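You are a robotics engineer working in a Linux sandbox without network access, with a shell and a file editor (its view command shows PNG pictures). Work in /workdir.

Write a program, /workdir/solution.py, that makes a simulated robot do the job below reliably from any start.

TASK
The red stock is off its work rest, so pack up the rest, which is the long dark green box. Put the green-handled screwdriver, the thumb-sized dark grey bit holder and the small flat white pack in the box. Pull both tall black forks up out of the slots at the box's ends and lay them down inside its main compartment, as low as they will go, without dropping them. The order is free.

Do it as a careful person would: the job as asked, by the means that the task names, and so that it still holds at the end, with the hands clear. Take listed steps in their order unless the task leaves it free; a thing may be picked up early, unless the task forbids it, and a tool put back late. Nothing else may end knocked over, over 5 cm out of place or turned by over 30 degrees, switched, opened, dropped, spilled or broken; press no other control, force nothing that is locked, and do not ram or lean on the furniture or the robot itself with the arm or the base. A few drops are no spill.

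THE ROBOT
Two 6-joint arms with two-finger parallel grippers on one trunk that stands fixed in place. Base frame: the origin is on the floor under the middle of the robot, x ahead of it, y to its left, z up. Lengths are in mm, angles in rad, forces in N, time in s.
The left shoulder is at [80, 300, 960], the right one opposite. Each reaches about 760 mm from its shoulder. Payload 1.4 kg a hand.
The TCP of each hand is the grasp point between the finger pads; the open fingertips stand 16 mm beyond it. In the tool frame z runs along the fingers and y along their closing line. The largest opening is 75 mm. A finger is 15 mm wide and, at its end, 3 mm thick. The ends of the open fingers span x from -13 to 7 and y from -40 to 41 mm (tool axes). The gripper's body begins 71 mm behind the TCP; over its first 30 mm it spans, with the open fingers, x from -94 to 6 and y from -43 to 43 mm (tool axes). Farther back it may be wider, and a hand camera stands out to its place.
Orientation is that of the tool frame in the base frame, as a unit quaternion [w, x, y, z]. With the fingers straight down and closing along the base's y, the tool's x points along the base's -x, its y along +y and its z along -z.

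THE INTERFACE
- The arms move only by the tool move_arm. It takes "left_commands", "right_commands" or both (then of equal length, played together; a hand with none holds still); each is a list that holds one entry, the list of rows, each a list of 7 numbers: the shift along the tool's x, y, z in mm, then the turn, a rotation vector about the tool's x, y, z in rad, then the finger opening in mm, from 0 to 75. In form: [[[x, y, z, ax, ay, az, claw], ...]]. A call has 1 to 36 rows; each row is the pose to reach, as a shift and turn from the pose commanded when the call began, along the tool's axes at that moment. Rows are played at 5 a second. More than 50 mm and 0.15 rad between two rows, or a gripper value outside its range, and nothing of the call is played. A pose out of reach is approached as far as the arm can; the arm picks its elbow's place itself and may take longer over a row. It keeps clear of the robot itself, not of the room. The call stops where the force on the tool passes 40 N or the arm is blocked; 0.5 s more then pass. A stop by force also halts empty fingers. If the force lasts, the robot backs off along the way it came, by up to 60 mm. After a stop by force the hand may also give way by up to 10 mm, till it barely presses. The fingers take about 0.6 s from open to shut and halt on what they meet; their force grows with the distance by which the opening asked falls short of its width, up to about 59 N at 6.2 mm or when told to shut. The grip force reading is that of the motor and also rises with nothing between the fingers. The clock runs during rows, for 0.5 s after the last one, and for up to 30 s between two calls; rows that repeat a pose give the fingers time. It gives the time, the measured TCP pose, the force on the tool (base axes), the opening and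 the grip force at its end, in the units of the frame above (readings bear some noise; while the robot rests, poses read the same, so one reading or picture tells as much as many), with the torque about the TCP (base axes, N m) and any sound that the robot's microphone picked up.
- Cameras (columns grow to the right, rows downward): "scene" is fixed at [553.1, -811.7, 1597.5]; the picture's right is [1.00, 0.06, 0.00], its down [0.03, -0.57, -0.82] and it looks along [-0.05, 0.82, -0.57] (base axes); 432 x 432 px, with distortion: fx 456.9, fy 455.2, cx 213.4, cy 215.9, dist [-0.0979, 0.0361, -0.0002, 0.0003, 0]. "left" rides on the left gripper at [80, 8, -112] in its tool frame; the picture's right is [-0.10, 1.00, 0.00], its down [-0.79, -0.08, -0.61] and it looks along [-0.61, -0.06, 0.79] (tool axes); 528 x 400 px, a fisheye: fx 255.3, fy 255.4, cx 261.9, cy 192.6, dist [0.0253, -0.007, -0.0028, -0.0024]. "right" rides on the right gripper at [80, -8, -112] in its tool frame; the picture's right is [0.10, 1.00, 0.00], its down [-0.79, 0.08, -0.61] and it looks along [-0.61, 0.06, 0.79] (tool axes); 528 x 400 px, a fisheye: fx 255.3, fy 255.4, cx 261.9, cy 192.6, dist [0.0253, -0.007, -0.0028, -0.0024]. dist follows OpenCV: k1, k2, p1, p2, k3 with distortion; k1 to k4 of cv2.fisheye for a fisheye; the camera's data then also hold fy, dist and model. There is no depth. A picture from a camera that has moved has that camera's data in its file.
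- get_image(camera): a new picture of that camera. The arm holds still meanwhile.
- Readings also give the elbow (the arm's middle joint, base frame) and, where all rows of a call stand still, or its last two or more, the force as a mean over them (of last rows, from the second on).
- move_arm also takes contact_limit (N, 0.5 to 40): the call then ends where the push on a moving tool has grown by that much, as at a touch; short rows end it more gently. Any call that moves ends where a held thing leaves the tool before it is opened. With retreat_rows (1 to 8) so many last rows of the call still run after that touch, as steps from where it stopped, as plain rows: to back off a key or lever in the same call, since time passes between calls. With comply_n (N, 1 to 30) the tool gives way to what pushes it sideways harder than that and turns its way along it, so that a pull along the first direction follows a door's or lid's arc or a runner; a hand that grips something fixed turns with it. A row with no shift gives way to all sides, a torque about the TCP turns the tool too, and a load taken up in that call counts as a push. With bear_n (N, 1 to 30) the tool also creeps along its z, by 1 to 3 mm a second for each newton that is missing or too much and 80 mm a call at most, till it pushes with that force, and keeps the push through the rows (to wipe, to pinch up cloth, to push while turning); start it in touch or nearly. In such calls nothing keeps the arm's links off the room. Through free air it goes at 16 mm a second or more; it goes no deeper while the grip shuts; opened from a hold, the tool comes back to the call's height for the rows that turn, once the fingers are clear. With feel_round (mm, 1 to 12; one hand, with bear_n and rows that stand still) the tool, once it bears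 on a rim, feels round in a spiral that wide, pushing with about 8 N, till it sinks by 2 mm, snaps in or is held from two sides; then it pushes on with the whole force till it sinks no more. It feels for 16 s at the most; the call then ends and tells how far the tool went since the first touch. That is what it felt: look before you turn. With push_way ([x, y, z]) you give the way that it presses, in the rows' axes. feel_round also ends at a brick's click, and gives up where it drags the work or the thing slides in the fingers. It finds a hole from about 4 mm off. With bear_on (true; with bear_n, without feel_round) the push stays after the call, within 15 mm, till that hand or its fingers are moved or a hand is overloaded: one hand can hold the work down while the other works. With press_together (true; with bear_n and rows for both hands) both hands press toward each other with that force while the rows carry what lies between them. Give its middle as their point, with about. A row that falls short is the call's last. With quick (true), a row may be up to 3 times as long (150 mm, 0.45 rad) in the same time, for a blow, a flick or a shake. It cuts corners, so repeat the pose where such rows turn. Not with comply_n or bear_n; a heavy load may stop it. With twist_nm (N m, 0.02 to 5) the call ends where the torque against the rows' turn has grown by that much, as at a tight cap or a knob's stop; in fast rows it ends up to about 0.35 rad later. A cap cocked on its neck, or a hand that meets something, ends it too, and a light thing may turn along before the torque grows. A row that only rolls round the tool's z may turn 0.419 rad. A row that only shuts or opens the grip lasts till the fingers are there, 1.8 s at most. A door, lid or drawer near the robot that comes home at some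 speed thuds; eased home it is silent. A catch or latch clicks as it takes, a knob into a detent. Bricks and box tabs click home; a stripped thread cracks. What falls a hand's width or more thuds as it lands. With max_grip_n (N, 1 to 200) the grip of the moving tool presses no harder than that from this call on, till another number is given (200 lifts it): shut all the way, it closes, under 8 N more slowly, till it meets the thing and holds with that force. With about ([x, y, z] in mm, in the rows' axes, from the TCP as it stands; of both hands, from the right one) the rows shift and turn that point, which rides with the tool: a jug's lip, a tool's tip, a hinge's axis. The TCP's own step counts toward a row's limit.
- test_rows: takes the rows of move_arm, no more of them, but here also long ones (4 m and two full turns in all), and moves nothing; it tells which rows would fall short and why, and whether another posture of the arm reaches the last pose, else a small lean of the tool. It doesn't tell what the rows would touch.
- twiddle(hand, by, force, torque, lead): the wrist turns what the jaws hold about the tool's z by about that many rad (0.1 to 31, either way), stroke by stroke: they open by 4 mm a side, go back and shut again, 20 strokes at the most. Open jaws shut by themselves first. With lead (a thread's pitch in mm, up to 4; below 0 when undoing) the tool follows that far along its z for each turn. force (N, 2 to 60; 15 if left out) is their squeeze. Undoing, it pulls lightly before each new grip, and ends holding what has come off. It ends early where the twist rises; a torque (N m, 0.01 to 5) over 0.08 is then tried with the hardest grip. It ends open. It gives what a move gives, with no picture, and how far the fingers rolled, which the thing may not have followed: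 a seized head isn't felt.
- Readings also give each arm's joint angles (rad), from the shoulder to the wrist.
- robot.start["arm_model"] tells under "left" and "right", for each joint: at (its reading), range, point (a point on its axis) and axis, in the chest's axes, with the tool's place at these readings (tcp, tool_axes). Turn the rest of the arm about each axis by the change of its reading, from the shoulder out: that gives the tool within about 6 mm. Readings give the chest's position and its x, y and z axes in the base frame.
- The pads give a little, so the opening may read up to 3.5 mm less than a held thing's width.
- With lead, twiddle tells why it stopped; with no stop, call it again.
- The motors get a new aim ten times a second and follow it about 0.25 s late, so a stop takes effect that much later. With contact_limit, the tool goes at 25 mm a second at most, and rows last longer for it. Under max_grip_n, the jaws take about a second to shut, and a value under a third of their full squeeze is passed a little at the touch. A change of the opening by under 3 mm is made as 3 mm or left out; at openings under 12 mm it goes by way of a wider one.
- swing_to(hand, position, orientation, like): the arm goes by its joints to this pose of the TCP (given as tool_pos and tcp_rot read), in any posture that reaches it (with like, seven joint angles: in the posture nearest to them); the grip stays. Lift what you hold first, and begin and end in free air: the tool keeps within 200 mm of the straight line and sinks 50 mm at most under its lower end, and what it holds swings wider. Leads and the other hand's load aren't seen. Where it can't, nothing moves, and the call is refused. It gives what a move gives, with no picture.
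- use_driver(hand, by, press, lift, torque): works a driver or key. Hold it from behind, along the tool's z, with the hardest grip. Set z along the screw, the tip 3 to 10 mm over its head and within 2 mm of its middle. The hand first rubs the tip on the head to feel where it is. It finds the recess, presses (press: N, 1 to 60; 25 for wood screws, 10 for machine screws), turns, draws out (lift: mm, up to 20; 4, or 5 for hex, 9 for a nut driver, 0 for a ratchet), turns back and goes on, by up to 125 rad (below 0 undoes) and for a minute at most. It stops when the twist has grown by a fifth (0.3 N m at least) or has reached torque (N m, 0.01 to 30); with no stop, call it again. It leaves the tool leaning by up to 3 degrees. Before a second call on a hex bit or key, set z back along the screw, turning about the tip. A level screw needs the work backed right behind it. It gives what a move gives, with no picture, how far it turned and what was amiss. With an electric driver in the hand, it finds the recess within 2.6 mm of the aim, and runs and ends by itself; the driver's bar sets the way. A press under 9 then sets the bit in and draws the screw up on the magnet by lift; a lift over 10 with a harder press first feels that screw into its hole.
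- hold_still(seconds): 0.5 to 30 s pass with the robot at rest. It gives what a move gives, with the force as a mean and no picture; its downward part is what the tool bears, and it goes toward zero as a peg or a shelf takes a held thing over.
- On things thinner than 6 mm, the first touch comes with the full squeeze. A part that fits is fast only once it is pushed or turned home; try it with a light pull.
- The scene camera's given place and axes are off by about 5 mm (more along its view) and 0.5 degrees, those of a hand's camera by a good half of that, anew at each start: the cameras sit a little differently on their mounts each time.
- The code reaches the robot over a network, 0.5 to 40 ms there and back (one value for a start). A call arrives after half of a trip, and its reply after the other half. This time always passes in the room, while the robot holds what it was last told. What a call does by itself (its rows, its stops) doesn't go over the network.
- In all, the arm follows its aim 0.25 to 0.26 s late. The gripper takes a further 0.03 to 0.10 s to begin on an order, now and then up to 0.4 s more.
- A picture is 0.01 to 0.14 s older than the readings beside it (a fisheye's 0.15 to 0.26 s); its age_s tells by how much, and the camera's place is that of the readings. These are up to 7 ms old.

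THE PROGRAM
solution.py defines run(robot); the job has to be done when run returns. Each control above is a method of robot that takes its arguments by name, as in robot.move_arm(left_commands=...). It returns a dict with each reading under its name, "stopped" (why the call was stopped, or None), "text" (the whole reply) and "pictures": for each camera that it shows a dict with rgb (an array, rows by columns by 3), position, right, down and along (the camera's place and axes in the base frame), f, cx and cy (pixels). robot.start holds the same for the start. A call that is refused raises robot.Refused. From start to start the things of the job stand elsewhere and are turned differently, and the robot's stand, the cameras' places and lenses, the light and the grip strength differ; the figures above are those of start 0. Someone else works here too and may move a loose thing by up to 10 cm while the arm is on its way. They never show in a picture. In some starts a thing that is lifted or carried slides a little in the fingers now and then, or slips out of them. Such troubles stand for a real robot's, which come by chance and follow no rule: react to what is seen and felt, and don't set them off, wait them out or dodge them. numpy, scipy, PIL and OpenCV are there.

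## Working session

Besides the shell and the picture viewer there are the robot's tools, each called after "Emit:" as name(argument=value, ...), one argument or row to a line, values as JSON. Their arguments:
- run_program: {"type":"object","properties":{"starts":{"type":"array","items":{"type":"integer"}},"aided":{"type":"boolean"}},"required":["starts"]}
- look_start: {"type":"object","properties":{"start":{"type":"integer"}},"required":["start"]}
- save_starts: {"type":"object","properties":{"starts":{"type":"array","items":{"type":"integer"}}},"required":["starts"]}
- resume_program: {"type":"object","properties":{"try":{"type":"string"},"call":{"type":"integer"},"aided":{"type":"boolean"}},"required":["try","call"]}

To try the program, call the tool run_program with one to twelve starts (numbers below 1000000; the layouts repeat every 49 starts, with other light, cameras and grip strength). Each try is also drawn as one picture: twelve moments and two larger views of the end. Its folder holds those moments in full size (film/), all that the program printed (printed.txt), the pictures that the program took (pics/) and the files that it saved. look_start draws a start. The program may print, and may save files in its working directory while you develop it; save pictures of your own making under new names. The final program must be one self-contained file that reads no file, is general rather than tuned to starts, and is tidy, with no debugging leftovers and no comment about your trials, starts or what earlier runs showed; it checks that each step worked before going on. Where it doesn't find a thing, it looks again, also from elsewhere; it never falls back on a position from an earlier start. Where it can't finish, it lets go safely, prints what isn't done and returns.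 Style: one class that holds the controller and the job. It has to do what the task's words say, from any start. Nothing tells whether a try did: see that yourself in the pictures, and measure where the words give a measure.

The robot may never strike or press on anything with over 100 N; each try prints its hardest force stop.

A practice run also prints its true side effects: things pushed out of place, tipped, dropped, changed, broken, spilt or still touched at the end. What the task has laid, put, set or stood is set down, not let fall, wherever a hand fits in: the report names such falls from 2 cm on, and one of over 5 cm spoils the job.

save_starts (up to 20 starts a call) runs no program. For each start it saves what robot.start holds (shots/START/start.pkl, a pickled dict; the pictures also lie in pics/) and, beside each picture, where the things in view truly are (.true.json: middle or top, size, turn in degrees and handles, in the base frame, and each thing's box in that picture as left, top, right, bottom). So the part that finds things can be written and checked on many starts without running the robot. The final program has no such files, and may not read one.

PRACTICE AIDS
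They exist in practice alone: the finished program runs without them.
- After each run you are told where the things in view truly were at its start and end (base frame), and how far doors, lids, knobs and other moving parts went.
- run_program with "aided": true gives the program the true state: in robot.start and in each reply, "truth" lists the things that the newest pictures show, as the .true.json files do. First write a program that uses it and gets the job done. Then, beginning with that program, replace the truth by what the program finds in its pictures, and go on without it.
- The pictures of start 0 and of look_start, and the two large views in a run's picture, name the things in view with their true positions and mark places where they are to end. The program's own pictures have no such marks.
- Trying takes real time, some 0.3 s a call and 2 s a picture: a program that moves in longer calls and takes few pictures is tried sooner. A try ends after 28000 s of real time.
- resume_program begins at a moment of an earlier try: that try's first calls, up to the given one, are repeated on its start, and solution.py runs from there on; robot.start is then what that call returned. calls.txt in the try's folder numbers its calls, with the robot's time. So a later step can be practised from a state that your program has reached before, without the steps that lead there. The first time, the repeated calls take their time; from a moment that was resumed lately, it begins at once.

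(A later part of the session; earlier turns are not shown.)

Emit:
run_program(
  starts=[14,5,11,9],
  aided=true,
)

```text
start 14: the program ran to its end; ended at 1138 s after 557 calls; force stops 0; side effects: none; picture: runs/022_start14/film.png
truly, at the start (base frame, mm): green hex driver middle [421.0, 286.0, 911.0], turned -90.0 degrees; green range box middle [680.0, 110.0, 957.0], turned -90.0 degrees; grey bit holder middle [479.0, -9.0, 926.0], turned 80.0 degrees; white patch pack middle [493.0, -143.0, 925.0], turned 45.0 degrees; narrow rest fork middle [678.0, -150.0, 1065.0], turned -90.0 degrees; wide rest fork middle [678.0, 363.0, 1059.0], turned -90.0 degrees; yellow rag middle [490.0, 565.0, 946.0], its own corners [[479.0, 496.0, 933.0], [476.0, 615.0, 902.0], [509.0, 614.0, 901.0], [538.0, 538.0, 972.0]], 42% lying open; bore solvent bottle middle [500.0, 550.0, 940.0], turned -90.0 degrees; top tool unit drawer middle [612.0, 515.0, 779.0], slid to 0.0 (shut 0.0, open 475.0); job card middle [672.0, 680.0, 900.0], its own corners [[631.0, 741.0, 900.0], [637.0, 615.0, 900.0], [713.0, 619.0, 900.0], [707.0, 745.0, 900.0]], 100% lying open; right counter cupboard door middle [414.0, -382.0, 511.0], turned to 0.0 degrees (shut 0.0, open 108.0); steel parts tray middle [700.0, -370.0, 909.0], turned -94.0 degrees; second tool unit drawer middle [612.0, 515.0, 635.0], slid to 0.0 (shut 0.0, open 475.0)
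truly, at the end (base frame, mm): green hex driver middle [776.0, 43.0, 923.0], turned -1.0 degrees; green range box middle [681.0, 110.0, 957.0], turned -90.0 degrees; grey bit holder middle [617.0, 257.0, 938.0], turned 75.0 degrees; white patch pack middle [624.0, 196.0, 937.0], turned 90.0 degrees; narrow rest fork middle [715.0, 1.0, 949.0], turned 125.0 degrees; wide rest fork middle [706.0, -2.0, 924.0], turned -61.0 degrees; yellow rag middle [490.0, 565.0, 946.0], its own corners [[479.0, 496.0, 933.0], [476.0, 615.0, 902.0], [509.0, 614.0, 901.0], [538.0, 538.0, 972.0]], 42% lying open; bore solvent bottle middle [500.0, 550.0, 940.0], turned -90.0 degrees
truly, parts that move: top tool unit drawer slides from 0 (shut) to 475 (open) mm: 0 at the start, 0 to 0 on the way, 0 at the end; right counter cupboard door turns from 0 (shut) to 108 (open) degrees: 0 at the start, 0 to 0 on the way, 0 at the end; second tool unit drawer slides from 0 (shut) to 475 (open) mm: 0 at the start, 0 to 0 on the way, 0 at the end; oil spray button slides from 0 (shut) to 3 (open) mm: -0 at the start, -0 to -0 on the way, -0 at the end; left counter cupboard door turns from 0 (shut) to 108 (open) degrees: 0 at the start, 0 to 0 on the way, 0 at the end; ink pad lid turns from 0 (shut) to 150 (open) degrees: 150 at the start, 150 to 150 on the way, 150 at the end
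>> injected tip bit holder
bit holder: the left arm does not reach that far
pack: the hand does not get to it
>> injected tip pack
pack: the left arm does not reach that far
>> injected slot wide fork
wide fork: it slipped out of the fingers
All is packed.
tops [[912.0, 937.0], [937.0, 962.0]] 1165 s real

start 5: the program ran to its end; ended at 1249 s after 571 calls; force stops 0; side effects: none; picture: runs/022_start5/film.png
truly, at the start (base frame, mm): green hex driver middle [371.0, 136.0, 911.0], turned -90.0 degrees; green range box middle [630.0, -40.0, 957.0], turned -90.0 degrees; grey bit holder middle [423.0, 31.0, 926.0], turned 115.0 degrees; white patch pack middle [373.0, -184.0, 925.0], turned -1.0 degrees; narrow rest fork middle [628.0, -300.0, 1065.0], turned -90.0 degrees; wide rest fork middle [628.0, 213.0, 1059.0], turned -90.0 degrees; yellow rag middle [440.0, 415.0, 946.0], its own corners [[429.0, 346.0, 933.0], [426.0, 465.0, 902.0], [459.0, 464.0, 901.0], [488.0, 388.0, 972.0]], 42% lying open; bore solvent bottle middle [450.0, 400.0, 940.0], turned -90.0 degrees; top tool unit drawer middle [562.0, 365.0, 779.0], slid to 0.0 (shut 0.0, open 475.0); gun oil spray can middle [634.0, 76.0, 942.0], turned -3.0 degrees; job card middle [622.0, 530.0, 900.0], its own corners [[581.0, 591.0, 900.0], [587.0, 465.0, 900.0], [663.0, 469.0, 900.0], [657.0, 595.0, 900.0]], 100% lying open; steel parts tray middle [650.0, -520.0, 909.0], turned -94.0 degrees
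truly, at the end (base frame, mm): green hex driver middle [727.0, -175.0, 923.0], turned -179.0 degrees; green range box middle [631.0, -40.0, 957.0], turned -90.0 degrees; grey bit holder middle [566.0, 103.0, 938.0], turned 110.0 degrees; white patch pack middle [573.0, 31.0, 937.0], turned -80.0 degrees; narrow rest fork middle [631.0, -300.0, 1065.0], turned -89.0 degrees; wide rest fork middle [658.0, -154.0, 924.0], turned 121.0 degrees; yellow rag middle [440.0, 415.0, 946.0], its own corners [[429.0, 346.0, 933.0], [426.0, 465.0, 902.0], [459.0, 464.0, 901.0], [488.0, 388.0, 972.0]], 42% lying open; bore solvent bottle middle [450.0, 400.0, 940.0], turned -90.0 degrees
truly, parts that move: top tool unit drawer slides from 0 (shut) to 475 (open) mm: 0 at the start, 0 to 0 on the way, 0 at the end; oil spray button slides from 0 (shut) to 3 (open) mm: -0 at the start, -0 to -0 on the way, -0 at the end; left counter cupboard door turns from 0 (shut) to 108 (open) degrees: 0 at the start, 0 to 0 on the way, 0 at the end
>> injected moved screwdriver
screwdriver: it is no longer where it was
>> injected moved bit holder
bit holder: it is no longer where it was
bit holder: it was set down in the box, but does not show there
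>> injected moved pack
pack: it is no longer where it was
>> injected box
wide fork: the box has moved
>> injected slot narrow fork
narrow fork: it slipped out of the fingers
narrow fork: it has fallen where it cannot be taken up
narrow fork: it has fallen where it cannot be taken up
narrow fork: it has fallen where it cannot be taken up
narrow fork: it has fallen where it cannot be taken up
narrow fork: it has fallen where it cannot be taken up
Not packed: narrow fork
tops [[912.0, 937.0], [950.0, 1181.0]] 1290 s real

start 11: the program ran to its end; ended at 1244 s after 542 calls; force stops 0; side effects: none; picture: runs/022_start11/film.png
truly, at the start (base frame, mm): green hex driver middle [421.0, 86.0, 911.0], turned -90.0 degrees; green range box middle [680.0, -90.0, 957.0], turned -90.0 degrees; grey bit holder middle [444.0, 8.0, 926.0], turned 32.0 degrees; white patch pack middle [416.0, -195.0, 925.0], turned 172.0 degrees; narrow rest fork middle [678.0, -350.0, 1065.0], turned -90.0 degrees; wide rest fork middle [678.0, 163.0, 1059.0], turned -90.0 degrees; yellow rag middle [490.0, 365.0, 946.0], its own corners [[479.0, 296.0, 933.0], [476.0, 415.0, 902.0], [509.0, 414.0, 901.0], [538.0, 338.0, 972.0]], 42% lying open; bore solvent bottle middle [500.0, 350.0, 940.0], turned -90.0 degrees; top tool unit drawer middle [612.0, 315.0, 779.0], slid to 0.0 (shut 0.0, open 475.0); second tool unit drawer middle [612.0, 315.0, 635.0], slid to 0.0 (shut 0.0, open 475.0); left counter cupboard door middle [414.0, -186.0, 511.0], turned to 0.0 degrees (shut 0.0, open 108.0); job card middle [672.0, 480.0, 900.0], its own corners [[631.0, 541.0, 900.0], [637.0, 415.0, 900.0], [713.0, 419.0, 900.0], [707.0, 545.0, 900.0]], 100% lying open;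 white degreaser can middle [698.0, -93.0, 938.0], turned -64.0 degrees
truly, at the end (base frame, mm): green hex driver middle [768.0, -228.0, 923.0], turned -5.0 degrees; green range box middle [680.0, -90.0, 957.0], turned -90.0 degrees; grey bit holder middle [628.0, 57.0, 938.0], turned 29.0 degrees; white patch pack middle [632.0, -18.0, 937.0], turned 104.0 degrees; narrow rest fork middle [418.0, -32.0, 912.0], turned -53.0 degrees; wide rest fork middle [697.0, -201.0, 924.0], turned 127.0 degrees; yellow rag middle [490.0, 365.0, 946.0], its own corners [[479.0, 296.0, 933.0], [476.0, 415.0, 902.0], [509.0, 414.0, 901.0], [538.0, 338.0, 972.0]], 42% lying open; bore solvent bottle middle [500.0, 350.0, 940.0], turned -90.0 degrees
truly, parts that move: top tool unit drawer slides from 0 (shut) to 475 (open) mm: 0 at the start, 0 to 0 on the way, 0 at the end; second tool unit drawer slides from 0 (shut) to 475 (open) mm: 0 at the start, 0 to 0 on the way, 0 at the end; left counter cupboard door turns from 0 (shut) to 108 (open) degrees: 0 at the start, 0 to 0 on the way, 0 at the end; oil spray button slides from 0 (shut) to 3 (open) mm: -0 at the start, -0 to -0 on the way, -0 at the end
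>> injected inbox screwdriver
screwdriver: it slipped out of the fingers
>> injected inbox pack
pack: the right arm does not reach that far
narrow fork: injected
narrow fork: injected
narrow fork: injected
narrow fork: injected
narrow fork: injected
narrow fork: injected
Not packed: narrow fork
tops [[912.0, 937.0], [900.0, 925.0]] 1341 s real

start 9: the program ran to its end; ended at 1357 s after 637 calls; force stops 0; side effects: none; picture: runs/022_start9/film.png
truly, at the start (base frame, mm): green hex driver middle [421.0, 336.0, 911.0], turned -90.0 degrees; green range box middle [680.0, 160.0, 957.0], turned -90.0 degrees; grey bit holder middle [479.0, 142.0, 926.0], turned -95.0 degrees; white patch pack middle [499.0, -38.0, 925.0], turned -45.0 degrees; narrow rest fork middle [678.0, -100.0, 1065.0], turned -90.0 degrees; wide rest fork middle [678.0, 413.0, 1059.0], turned -90.0 degrees; yellow rag middle [490.0, 615.0, 946.0], its own corners [[479.0, 546.0, 933.0], [476.0, 665.0, 902.0], [509.0, 664.0, 901.0], [538.0, 588.0, 972.0]], 42% lying open; top tool unit drawer middle [612.0, 565.0, 779.0], slid to 0.0 (shut 0.0, open 475.0); right counter cupboard door middle [414.0, -332.0, 511.0], turned to 0.0 degrees (shut 0.0, open 108.0); steel parts tray middle [700.0, -320.0, 909.0], turned -94.0 degrees; second tool unit drawer middle [612.0, 565.0, 635.0], slid to 0.0 (shut 0.0, open 475.0); red rifle stock middle [559.0, -692.0, 923.0], turned -90.0 degrees; barrelled rifle action middle [452.0, -797.0, 919.0], turned -90.0 degrees; job card middle [672.0, 730.0, 900.0], its own corners [[631.0, 791.0, 900.0], [637.0, 665.0, 900.0], [713.0, 669.0, 900.0], [707.0, 795.0, 900.0]], 100% lying open
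truly, at the end (base frame, mm): green hex driver middle [775.0, 103.0, 923.0], turned 177.0 degrees; green range box middle [682.0, 160.0, 957.0], turned -90.0 degrees; grey bit holder middle [454.0, 181.0, 911.0], turned -135.0 degrees; white patch pack middle [619.0, 239.0, 937.0], turned 3.0 degrees; narrow rest fork middle [713.0, 48.0, 954.0], turned 176.0 degrees; wide rest fork middle [673.0, 40.0, 924.0], turned -37.0 degrees; yellow rag middle [490.0, 615.0, 946.0], its own corners [[479.0, 546.0, 933.0], [476.0, 665.0, 902.0], [509.0, 664.0, 901.0], [538.0, 588.0, 972.0]], 42% lying open; barrelled rifle action middle [452.0, -797.0, 919.0], turned -90.0 degrees
truly, parts that move: top tool unit drawer slides from 0 (shut) to 475 (open) mm: 0 at the start, 0 to 0 on the way, 0 at the end; right counter cupboard door turns from 0 (shut) to 108 (open) degrees: 0 at the start, 0 to 0 on the way, 0 at the end; second tool unit drawer slides from 0 (shut) to 475 (open) mm: 0 at the start, 0 to 0 on the way, 0 at the end; oil spray button slides from 0 (shut) to 3 (open) mm: -0 at the start, -0 to -0 on the way, -0 at the end; left counter cupboard door turns from 0 (shut) to 108 (open) degrees: 0 at the start, 0 to 0 on the way, 0 at the end; ink pad lid turns from 0 (shut) to 150 (open) degrees: 150 at the start, 150 to 150 on the way, 150 at the end
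>> injected tip screwdriver
screwdriver: it slipped out of the fingers
>> injected tip bit holder
bit holder: the left arm does not reach that far
bit holder: it was set down in the box, but does not show there
>> injected tip pack
pack: it slipped out of the fingers
pack: the hand does not get to it
>> injected inbox wide fork
wide fork: it slipped out of the fingers
wide fork: it has fallen where it cannot be taken up
wide fork: it has fallen where it cannot be taken up
wide fork: it has fallen where it cannot be taken up
wide fork: it has fallen where it cannot be taken up
wide fork: it has fallen where it cannot be taken up
Not packed: wide fork
tops [[912.0, 937.0], [926.0, 982.0]] 1287 s real
```

```bash
cd /workdir && f=runs/022_start9/debug.txt; a=$(grep -n 'injected tip bit' $f | cut -d: -f1); sed -n "$((a-6)),$((a+62))p" $f | grep -v 'hold_still\|get_image' | sed 's/  */ /g; s/\([0-9]\.[0-9]\)[0-9]*/\1/g' | cut -c1-150
```

```text
346 716s l n 3 at [-208.4 22.2 59. ] q [ 10. 33. 66. 75. 62. -75.] F [-3.9, 0.8, -1.0] w 44.7 0.1 
347 716s l n 3 at [-206.4 14.7 52.3] q [ 11. 34. 67. 73. 62. -74.] F [-0.6, 1.7, 0.8] w 44.7 0.1 
348 717s l n 3 at [-207.2 8.1 40.8] q [ 12. 35. 68. 72. 62. -74.] F [-2.6, 0.6, -0.2] w 44.7 0.1 
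349 718s l n 3 at [-207. -2.1 29.6] q [ 14. 34. 71. 68. 62. -72.] F [7.7, -1.2, 1.7] w 44.7 0.1 
350 718s l n 3 at [-205. -10. 27.9] q [ 15. 34. 72. 66. 63. -72.] F [3.2, -0.9, -0.4] w 44.7 0.1 
351 719s l n 3 at [-205.8 -10.7 27. ] q [ 15. 34. 73. 65. 63. -72.] F [5.3, -0.9, 2.1] w 20.7 26.0 
!! >> injected tip bit holder
352 720s l n 3 at [-207.4 -9.4 49. ] q [ 15. 34. 67. 71. 63. -72.] F [-0.7, 0.0, -2.9] w 20.7 25.9 
353 722s l n 10 at [-206.3 -10.2 54.7] q [ 25. 45. 47. 87. 90. -64.] F [-5.6, 2.9, -2.4] w 20.7 25.7 ['left hand out of reach, approached as far as th
355 724s l n 3 at [-206.2 -10.6 56.3] q [ 25. 46. 46. 88. 90. -64.] F [-6.6, 3.8, -2.2] w 50.7 0.1 
!! bit holder: the left arm does not reach that far
356 727s l n 6 at [-213.4 -7.8 61.4] q [ 25. 37. 59. 79. 89. -66.] F [10.6, -4.8, 3.5] w 50.7 0.1 
357 728s l n 4 at [-215.5 -7.3 76.8] q [ 25. 35. 59. 80. 89. -66.] F [10.1, -5.8, 4.2] w 50.7 0.1 
358 728s l n 4 at [-218.6 -6.3 87.5] q [ 25. 34. 59. 80. 89. -66.] F [-1.3, 0.9, -1.4] w 50.7 0.0 
359 729s l n 4 at [-222. -3.8 100.3] q [ 25. 32. 59. 81. 90. -66.] F [5.3, -1.3, 0.9] w 50.7 0.1 
360 730s l n 4 at [-224.6 -2.6 112.5] q [ 25. 30. 59. 81. 91. -66.] F [5.1, -2.0, 2.2] w 50.7 0.2 
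361 731s l n 4 at [-227.9 -1.8 122.2] q [ 26. 28. 60. 81. 91. -66.] F [3.0, -0.6, 1.2] w 50.7 0.1 
362 731s l n 4 at [-230.7 -1.1 135.7] q [ 26. 26. 60. 81. 91. -67.] F [5.2, -1.4, 2.0] w 50.7 0.0 
363 732s l n 4 at [-233.4 -0.5 148. ] q [ 26. 25. 60. 82. 92. -67.] F [3.7, -0.8, 1.3] w 50.7 0.0 
364 733s l n 3 at [-236.5 -0.1 160.7] q [ 27. 23. 60. 81. 92. -67.] F [2.6, -1.6, 2.2] w 50.7 0.1 
 # item bit holder left -1.0 [-352.6 47.5 27.3 -3.3 5.9 -62.3 127.7 146. -0. 0. 1. ]
365 742s l n 19 at [-79.3 127.8 157.8] q [ 1. 42. 36. 62. 88. -1.] F [1.2, -1.0, 0.8] w 50.7 0.0 
 # check box 0.4 [-0.4 1. -0. -0. -0. -0. ]
369 745s l n 5 at [-75.2 127.5 136.4] q [ 1. 44. 35. 62. 88. -0.] F [-0.3, -0.3, 2.1] w 50.7 0.1 
370 746s l n 3 at [-74.3 128.7 124.1] q [ 1. 46. 35. 63. 88. -0.] F [-0.1, -1.0, 0.3] w 50.7 0.0 
371 746s l n 3 at [-74. 129.3 107.2] q [ 1. 46. 37. 62. 88. 0.] F [7.3, -0.5, 4.4] w 50.7 0.0 
372 747s l n 2 at [-72.6 131.5 101.9] q [ 1. 47. 36. 62. 89. 1.] F [-4.8, -0.5, -1.3] w 50.7 0.1 
373 748s l n 4 at [-70. 131.4 94.5] q [ 1. 49. 34. 63. 89. 1.] F [1.5, -0.3, 2.0] w 50.7 0.1 
374 749s l n 4 at [-70.8 133.8 71.5] q [ 1. 51. 35. 63. 91. 1.] F [-6.3, 0.7, -1.0] w 50.7 0.0 
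375 749s l n 3 at [-67.6 132.3 68.1] q [ 1. 52. 35. 62. 91. 1.] F [-3.4, -0.5, -0.3] w 50.7 0.1 
376 750s l n 4 at [-67.5 129.2 48.3] q [ 1. 54. 35. 62. 90. 1.] F [-13.5, 0.6, -4.0] w 50.7 0.0 
377 751s l n 3 at [-67.9 128.8 40.4] q [ 1. 55. 34. 63. 90. 1.] F [1.2, 0.9, 1.1] w 50.7 0.1 
 # lowered 2.3
378 752s l n 2 at [-68.5 127.7 37.8] q [ 1. 55. 35. 63. 90. 1.] F [1.5, 1.2, 1.9] w 54.6 0.1 
379 753s l n 3 at [-68.3 127.9 29.4] q [ 1. 57. 34. 63. 90. 1.] F [2.9, -0.7, 0.1] w 32.7 0.0 
380 754s l n 4 at [-74.5 128. 39.5] q [ 1. 55. 34. 64. 90. 1.] F [6.2, 0.9, 0.9] w 32.7 0.1 
381 758s l n 4 at [-74.8 126.8 50.6] q [ 1. 51. 39. 61. 90. 2.] F [1.8, 0.2, -0.4] w 32.7 0.1 
382 759s l n 4 at [-75.8 126.8 62.4] q [ 1. 49. 42. 59. 89. 2.] F [7.7, -0.6, 1.9] w 32.7 0.1 
383 759s l n 4 at [-76.8 125.8 74.2] q [ 1. 46. 44. 58. 89. 1.] F [3.6, -0.6, 0.1] w 32.7 0.0 
384 760s l n 4 at [-78.4 127.4 87.5] q [ 1. 44. 45. 57. 88. 1.] F [7.6, 0.1, 2.2] w 32.7 0.1 
385 761s l n 4 at [-79. 129.6 101.8] q [ 1. 44. 42. 59. 88. 1.] F [-2.6, -0.7, -2.5] w 32.7 0.1 
386 761s l n 3 at [-79.4 130.9 109. ] q [ 0. 44. 42. 60. 88. 0.] F [-2.2, -0.7, -3.0] w 32.7 0.1 
387 762s l n 4 at [-79.6 132.2 125.4] q [-0. 43. 40. 61. 87. 0.] F [5.7, 0.1, 1.5] w 32.7 0.0 
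388 763s l n 3 at [-82. 132.6 137.5] q [-0. 43. 38. 62. 87. 1.] F [-0.5, -1.5, -1.9] w 32.7 0.1 
389 766s l n 24 at [-132.9 102.2 179. ] q [ 11. 31. 47. 80. 97. -112.] F [5.9, -0.6, 3.5] w 32.7 0.1 
 # look after bit holder 0.0 [-41.6 147.7 38. ] [-0. -0. 1.]
 = grey bit holder [-226. 21. 11.] {'yaw': -135.0, 'tilt': 90, 'foot_top_z': [896.0, 926.0]}
392 770s l n 6 at [-120.5 150.8 201.7] q [ -3. 33. 40. 81. 72. -113.] F [-5.5, -1.2, -4.4] w 32.7 0.1 
 # look after bit holder 0.0 [-41.7 147.8 38. ] [-0. -0. 1.]
 = grey bit holder [-226. 21. 11.] {'yaw': -135.0, 'tilt': 90, 'foot_top_z': [896.0, 926.0]}
!! bit holder: it was set down in the box, but does not show there
395 776s l n 26 at [-431.3 229.6 262.6] q [-26. -25. 85. 80. 89. -1.] F [1.7, -1.0, 1.9] w 32.7 0.2 
396 780s r n 27 at [-263.1 -296.9 140.7] q [ 40. 18. 76. 75. 112. -77.] F [-2.4, -2.6, -1.8] w 75.0 0.0 
399 784s r n 10 at [-308.4 -190.6 137.7] q [ 55. 20. 74. 79. 112. -110.] F [-0.3, -1.1, -0.4] w 75.0 0.1 
402 789s r n 36 at [-427. -549.4 263.5] q [-24. -25. 85. 80. 91. -0.] F [1.2, 0.9, 0.9] w 75.0 0.1 
403 791s l n 15 at [-231.9 -13.6 155.5] q [11. 18. 72. 74. 78. 90.] F [-1.6, 2.2, -1.4] w 32.7 0.1 
```

```bash
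cd /workdir && for s in 14 5 11 9; do echo == $s; grep -E -A1 '# look after (bit|pack|wide|narrow)|back in slot' runs/022_start$s/debug.txt | grep -v '^--' | sed 's/  */ /g; s/\([0-9]\.[0-9][0-9]\)[0-9]*/\1/g; s/.yaw.*foot_top_z.//' | cut -c1-100 | paste - - ; done
```

```text
== 14
 # look after bit holder 0.38 [-66.4 147.9 38. ] [-0. -0. 1.]	 = grey bit holder [-64. 148. 38.] {: [912.0, 964.0]}
 # look after bit holder 0.38 [-66.4 148.6 38. ] [ 0. -0. 1.]	 = grey bit holder [-64. 148. 38.] {: [912.0, 964.0]}
 # look after pack 0.80 [-59. 86.4 37. ] [ 0. -0. 1.]	 = white patch pack [-57. 87. 37.] {: [912.0, 962.0]}
 # back in slot 0.64	 # release wide fork right 1.0 -76.56 [ 3.4 40. 33.7 3.4 33.5 14.4 15. 17.3 4.4] [[ 15. -120. 24.5]]
 # look after wide fork 0.54 [ 22.7 -115.1 24.6] [0.1 1. 0. ]	 = wide rest fork [ 25. -112. 24.] {: [912.0, 937.0]}
 # look after narrow fork 0.35 [ 34.8 -114.7 49. ] [ 0.1 -1. -0. ]	 = narrow rest fork [ 34. -109. 49.] {: [937.0, 962.0]}
 # look after narrow fork 0.29 [ 31. -113. 50.4] [ 0.1 -1. 0. ]	 = narrow rest fork [ 34. -109. 49.] {: [937.0, 962.0]}
== 5
 # look after bit holder 0.38 [-75.9 147.2 38. ] [-0. 0. 1.]	 = grey bit holder [-65. 144. 38.] {: [912.0, 964.0]}
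 # look after bit holder 0.21 [-75.2 148.9 38. ] [-0. 0. 1.]	 = grey bit holder [-65. 144. 38.] {: [912.0, 964.0]}
 # look after pack 0.80 [-57.3 67.7 37. ] [-0. -0. 1.]	 = white patch pack [-58. 71. 37.] {: [912.0, 962.0]}
 # look after wide fork 0.39 [ 19.8 -119.5 23.5] [-0.1 1. -0. ]	 = wide rest fork [ 26. -114. 24.] {: [912.0, 937.0]}
 # look after wide fork 0.43 [ 19.7 -120.9 25. ] [-0. 1. -0.]	 = wide rest fork [ 26. -114. 24.] {: [912.0, 937.0]}
 # back in slot 0.2	565 1233s r n 18 at [ -52.3 -209.7 201.7] q [ 13. 33. 45. 66. 101. -70.] F [-6.0, -1.7, -3.9] w 0.0 
 # look after narrow fork 0.12 [-103.6 -199.7 49.9] [ 0.3 -1. 0. ]	 = narrow rest fork [ 0. -260. 165.] {: [950.0, 1181.0]}
 # look after narrow fork 0.09 [-187.4 -195.6 49.2] [ 0.3 -1. 0. ]	 = narrow rest fork [ 0. -260. 165.] {: [950.0, 1181.0]}
== 11
 # look after bit holder 0.38 [-63.5 149.9 38. ] [-0. -0. 1.]	 = grey bit holder [-52. 147. 38.] {: [912.0, 964.0]}
 # look after bit holder 0.36 [-37.1 158.6 21.8] [ 0. -1. -0.]	 = grey bit holder [-52. 147. 38.] {: [912.0, 964.0]}
 # look after pack 0.84 [-53.8 70.8 37. ] [0. 0. 1.]	 = white patch pack [-48. 73. 37.] {: [912.0, 962.0]}
 # look after wide fork 0.33 [ 12.1 -117.6 47.1] [-0.1 1. 0. ]	 = wide rest fork [ 17. -111. 24.] {: [912.0, 937.0]}
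 # look after wide fork 0.33 [ 12.5 -116.1 45.6] [-0.1 1. -0. ]	 = wide rest fork [ 17. -111. 24.] {: [912.0, 937.0]}
== 9
 # look after bit holder 0.0 [-41.6 147.7 38. ] [-0. -0. 1.]	 = grey bit holder [-226. 21. 11.] {: [896.0, 926.0]}
 # look after bit holder 0.0 [-41.7 147.8 38. ] [-0. -0. 1.]	 = grey bit holder [-226. 21. 11.] {: [896.0, 926.0]}
 # look after pack 0.96 [-65.5 77.5 37. ] [-0. -0. 1.]	 = white patch pack [-63. 79. 37.] {: [912.0, 962.0]}
 # back in slot 0.0	574 1094s l n 6 at [-49.3 -20.7 175.7] q [ 9. 44. 37. 60. 82. 102.] F [-8.6, -0.3, -5.4] w 0.0 44.3 
 # look after wide fork 0.27 [-45.7 -57.4 24.6] [-0. 1. -0.]	 = wide rest fork [ -8. -120. 24.] {: [912.0, 937.0]}
 # look after wide fork 0.14 [ 6.4 -7.4 34.9] [ 1. -0. 0.]	 = wide rest fork [ -8. -120. 24.] {: [912.0, 937.0]}
 # look after narrow fork 0.48 [ 47.7 -124.6 36.8] [ 0. -1. -0.]	 = narrow rest fork [ 31. -112. 54.] {: [926.0, 982.0]}
```

```bash
cd /workdir && ls && cat build.sh && wc -l src/*.py
```

```text
build.sh
dev
pics
runs
shots
solution.py
src
src_021
start0
view
#!/bin/bash
# ./build.sh [dev/expN.py]: without an argument builds the final program
cd /workdir
P="src/base.py src/model.py src/edges.py src/ctrl.py src/see.py"
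for f in src/hands.py src/cans.py src/forks.py src/items.py src/job.py; do [ -f $f ] && P="$P $f"; done
cat $P > dev/lib.py
if [ -n "$1" ]; then cat dev/lib.py dev/debug.py $1 > solution.py; else cat dev/lib.py src/run.py > solution.py; fi
  153 src/base.py
   96 src/cans.py
  266 src/ctrl.py
  210 src/edges.py
  188 src/forks.py
   77 src/hands.py
   97 src/items.py
   74 src/job.py
  142 src/model.py
    4 src/run.py
  288 src/see.py
 1595 total
```

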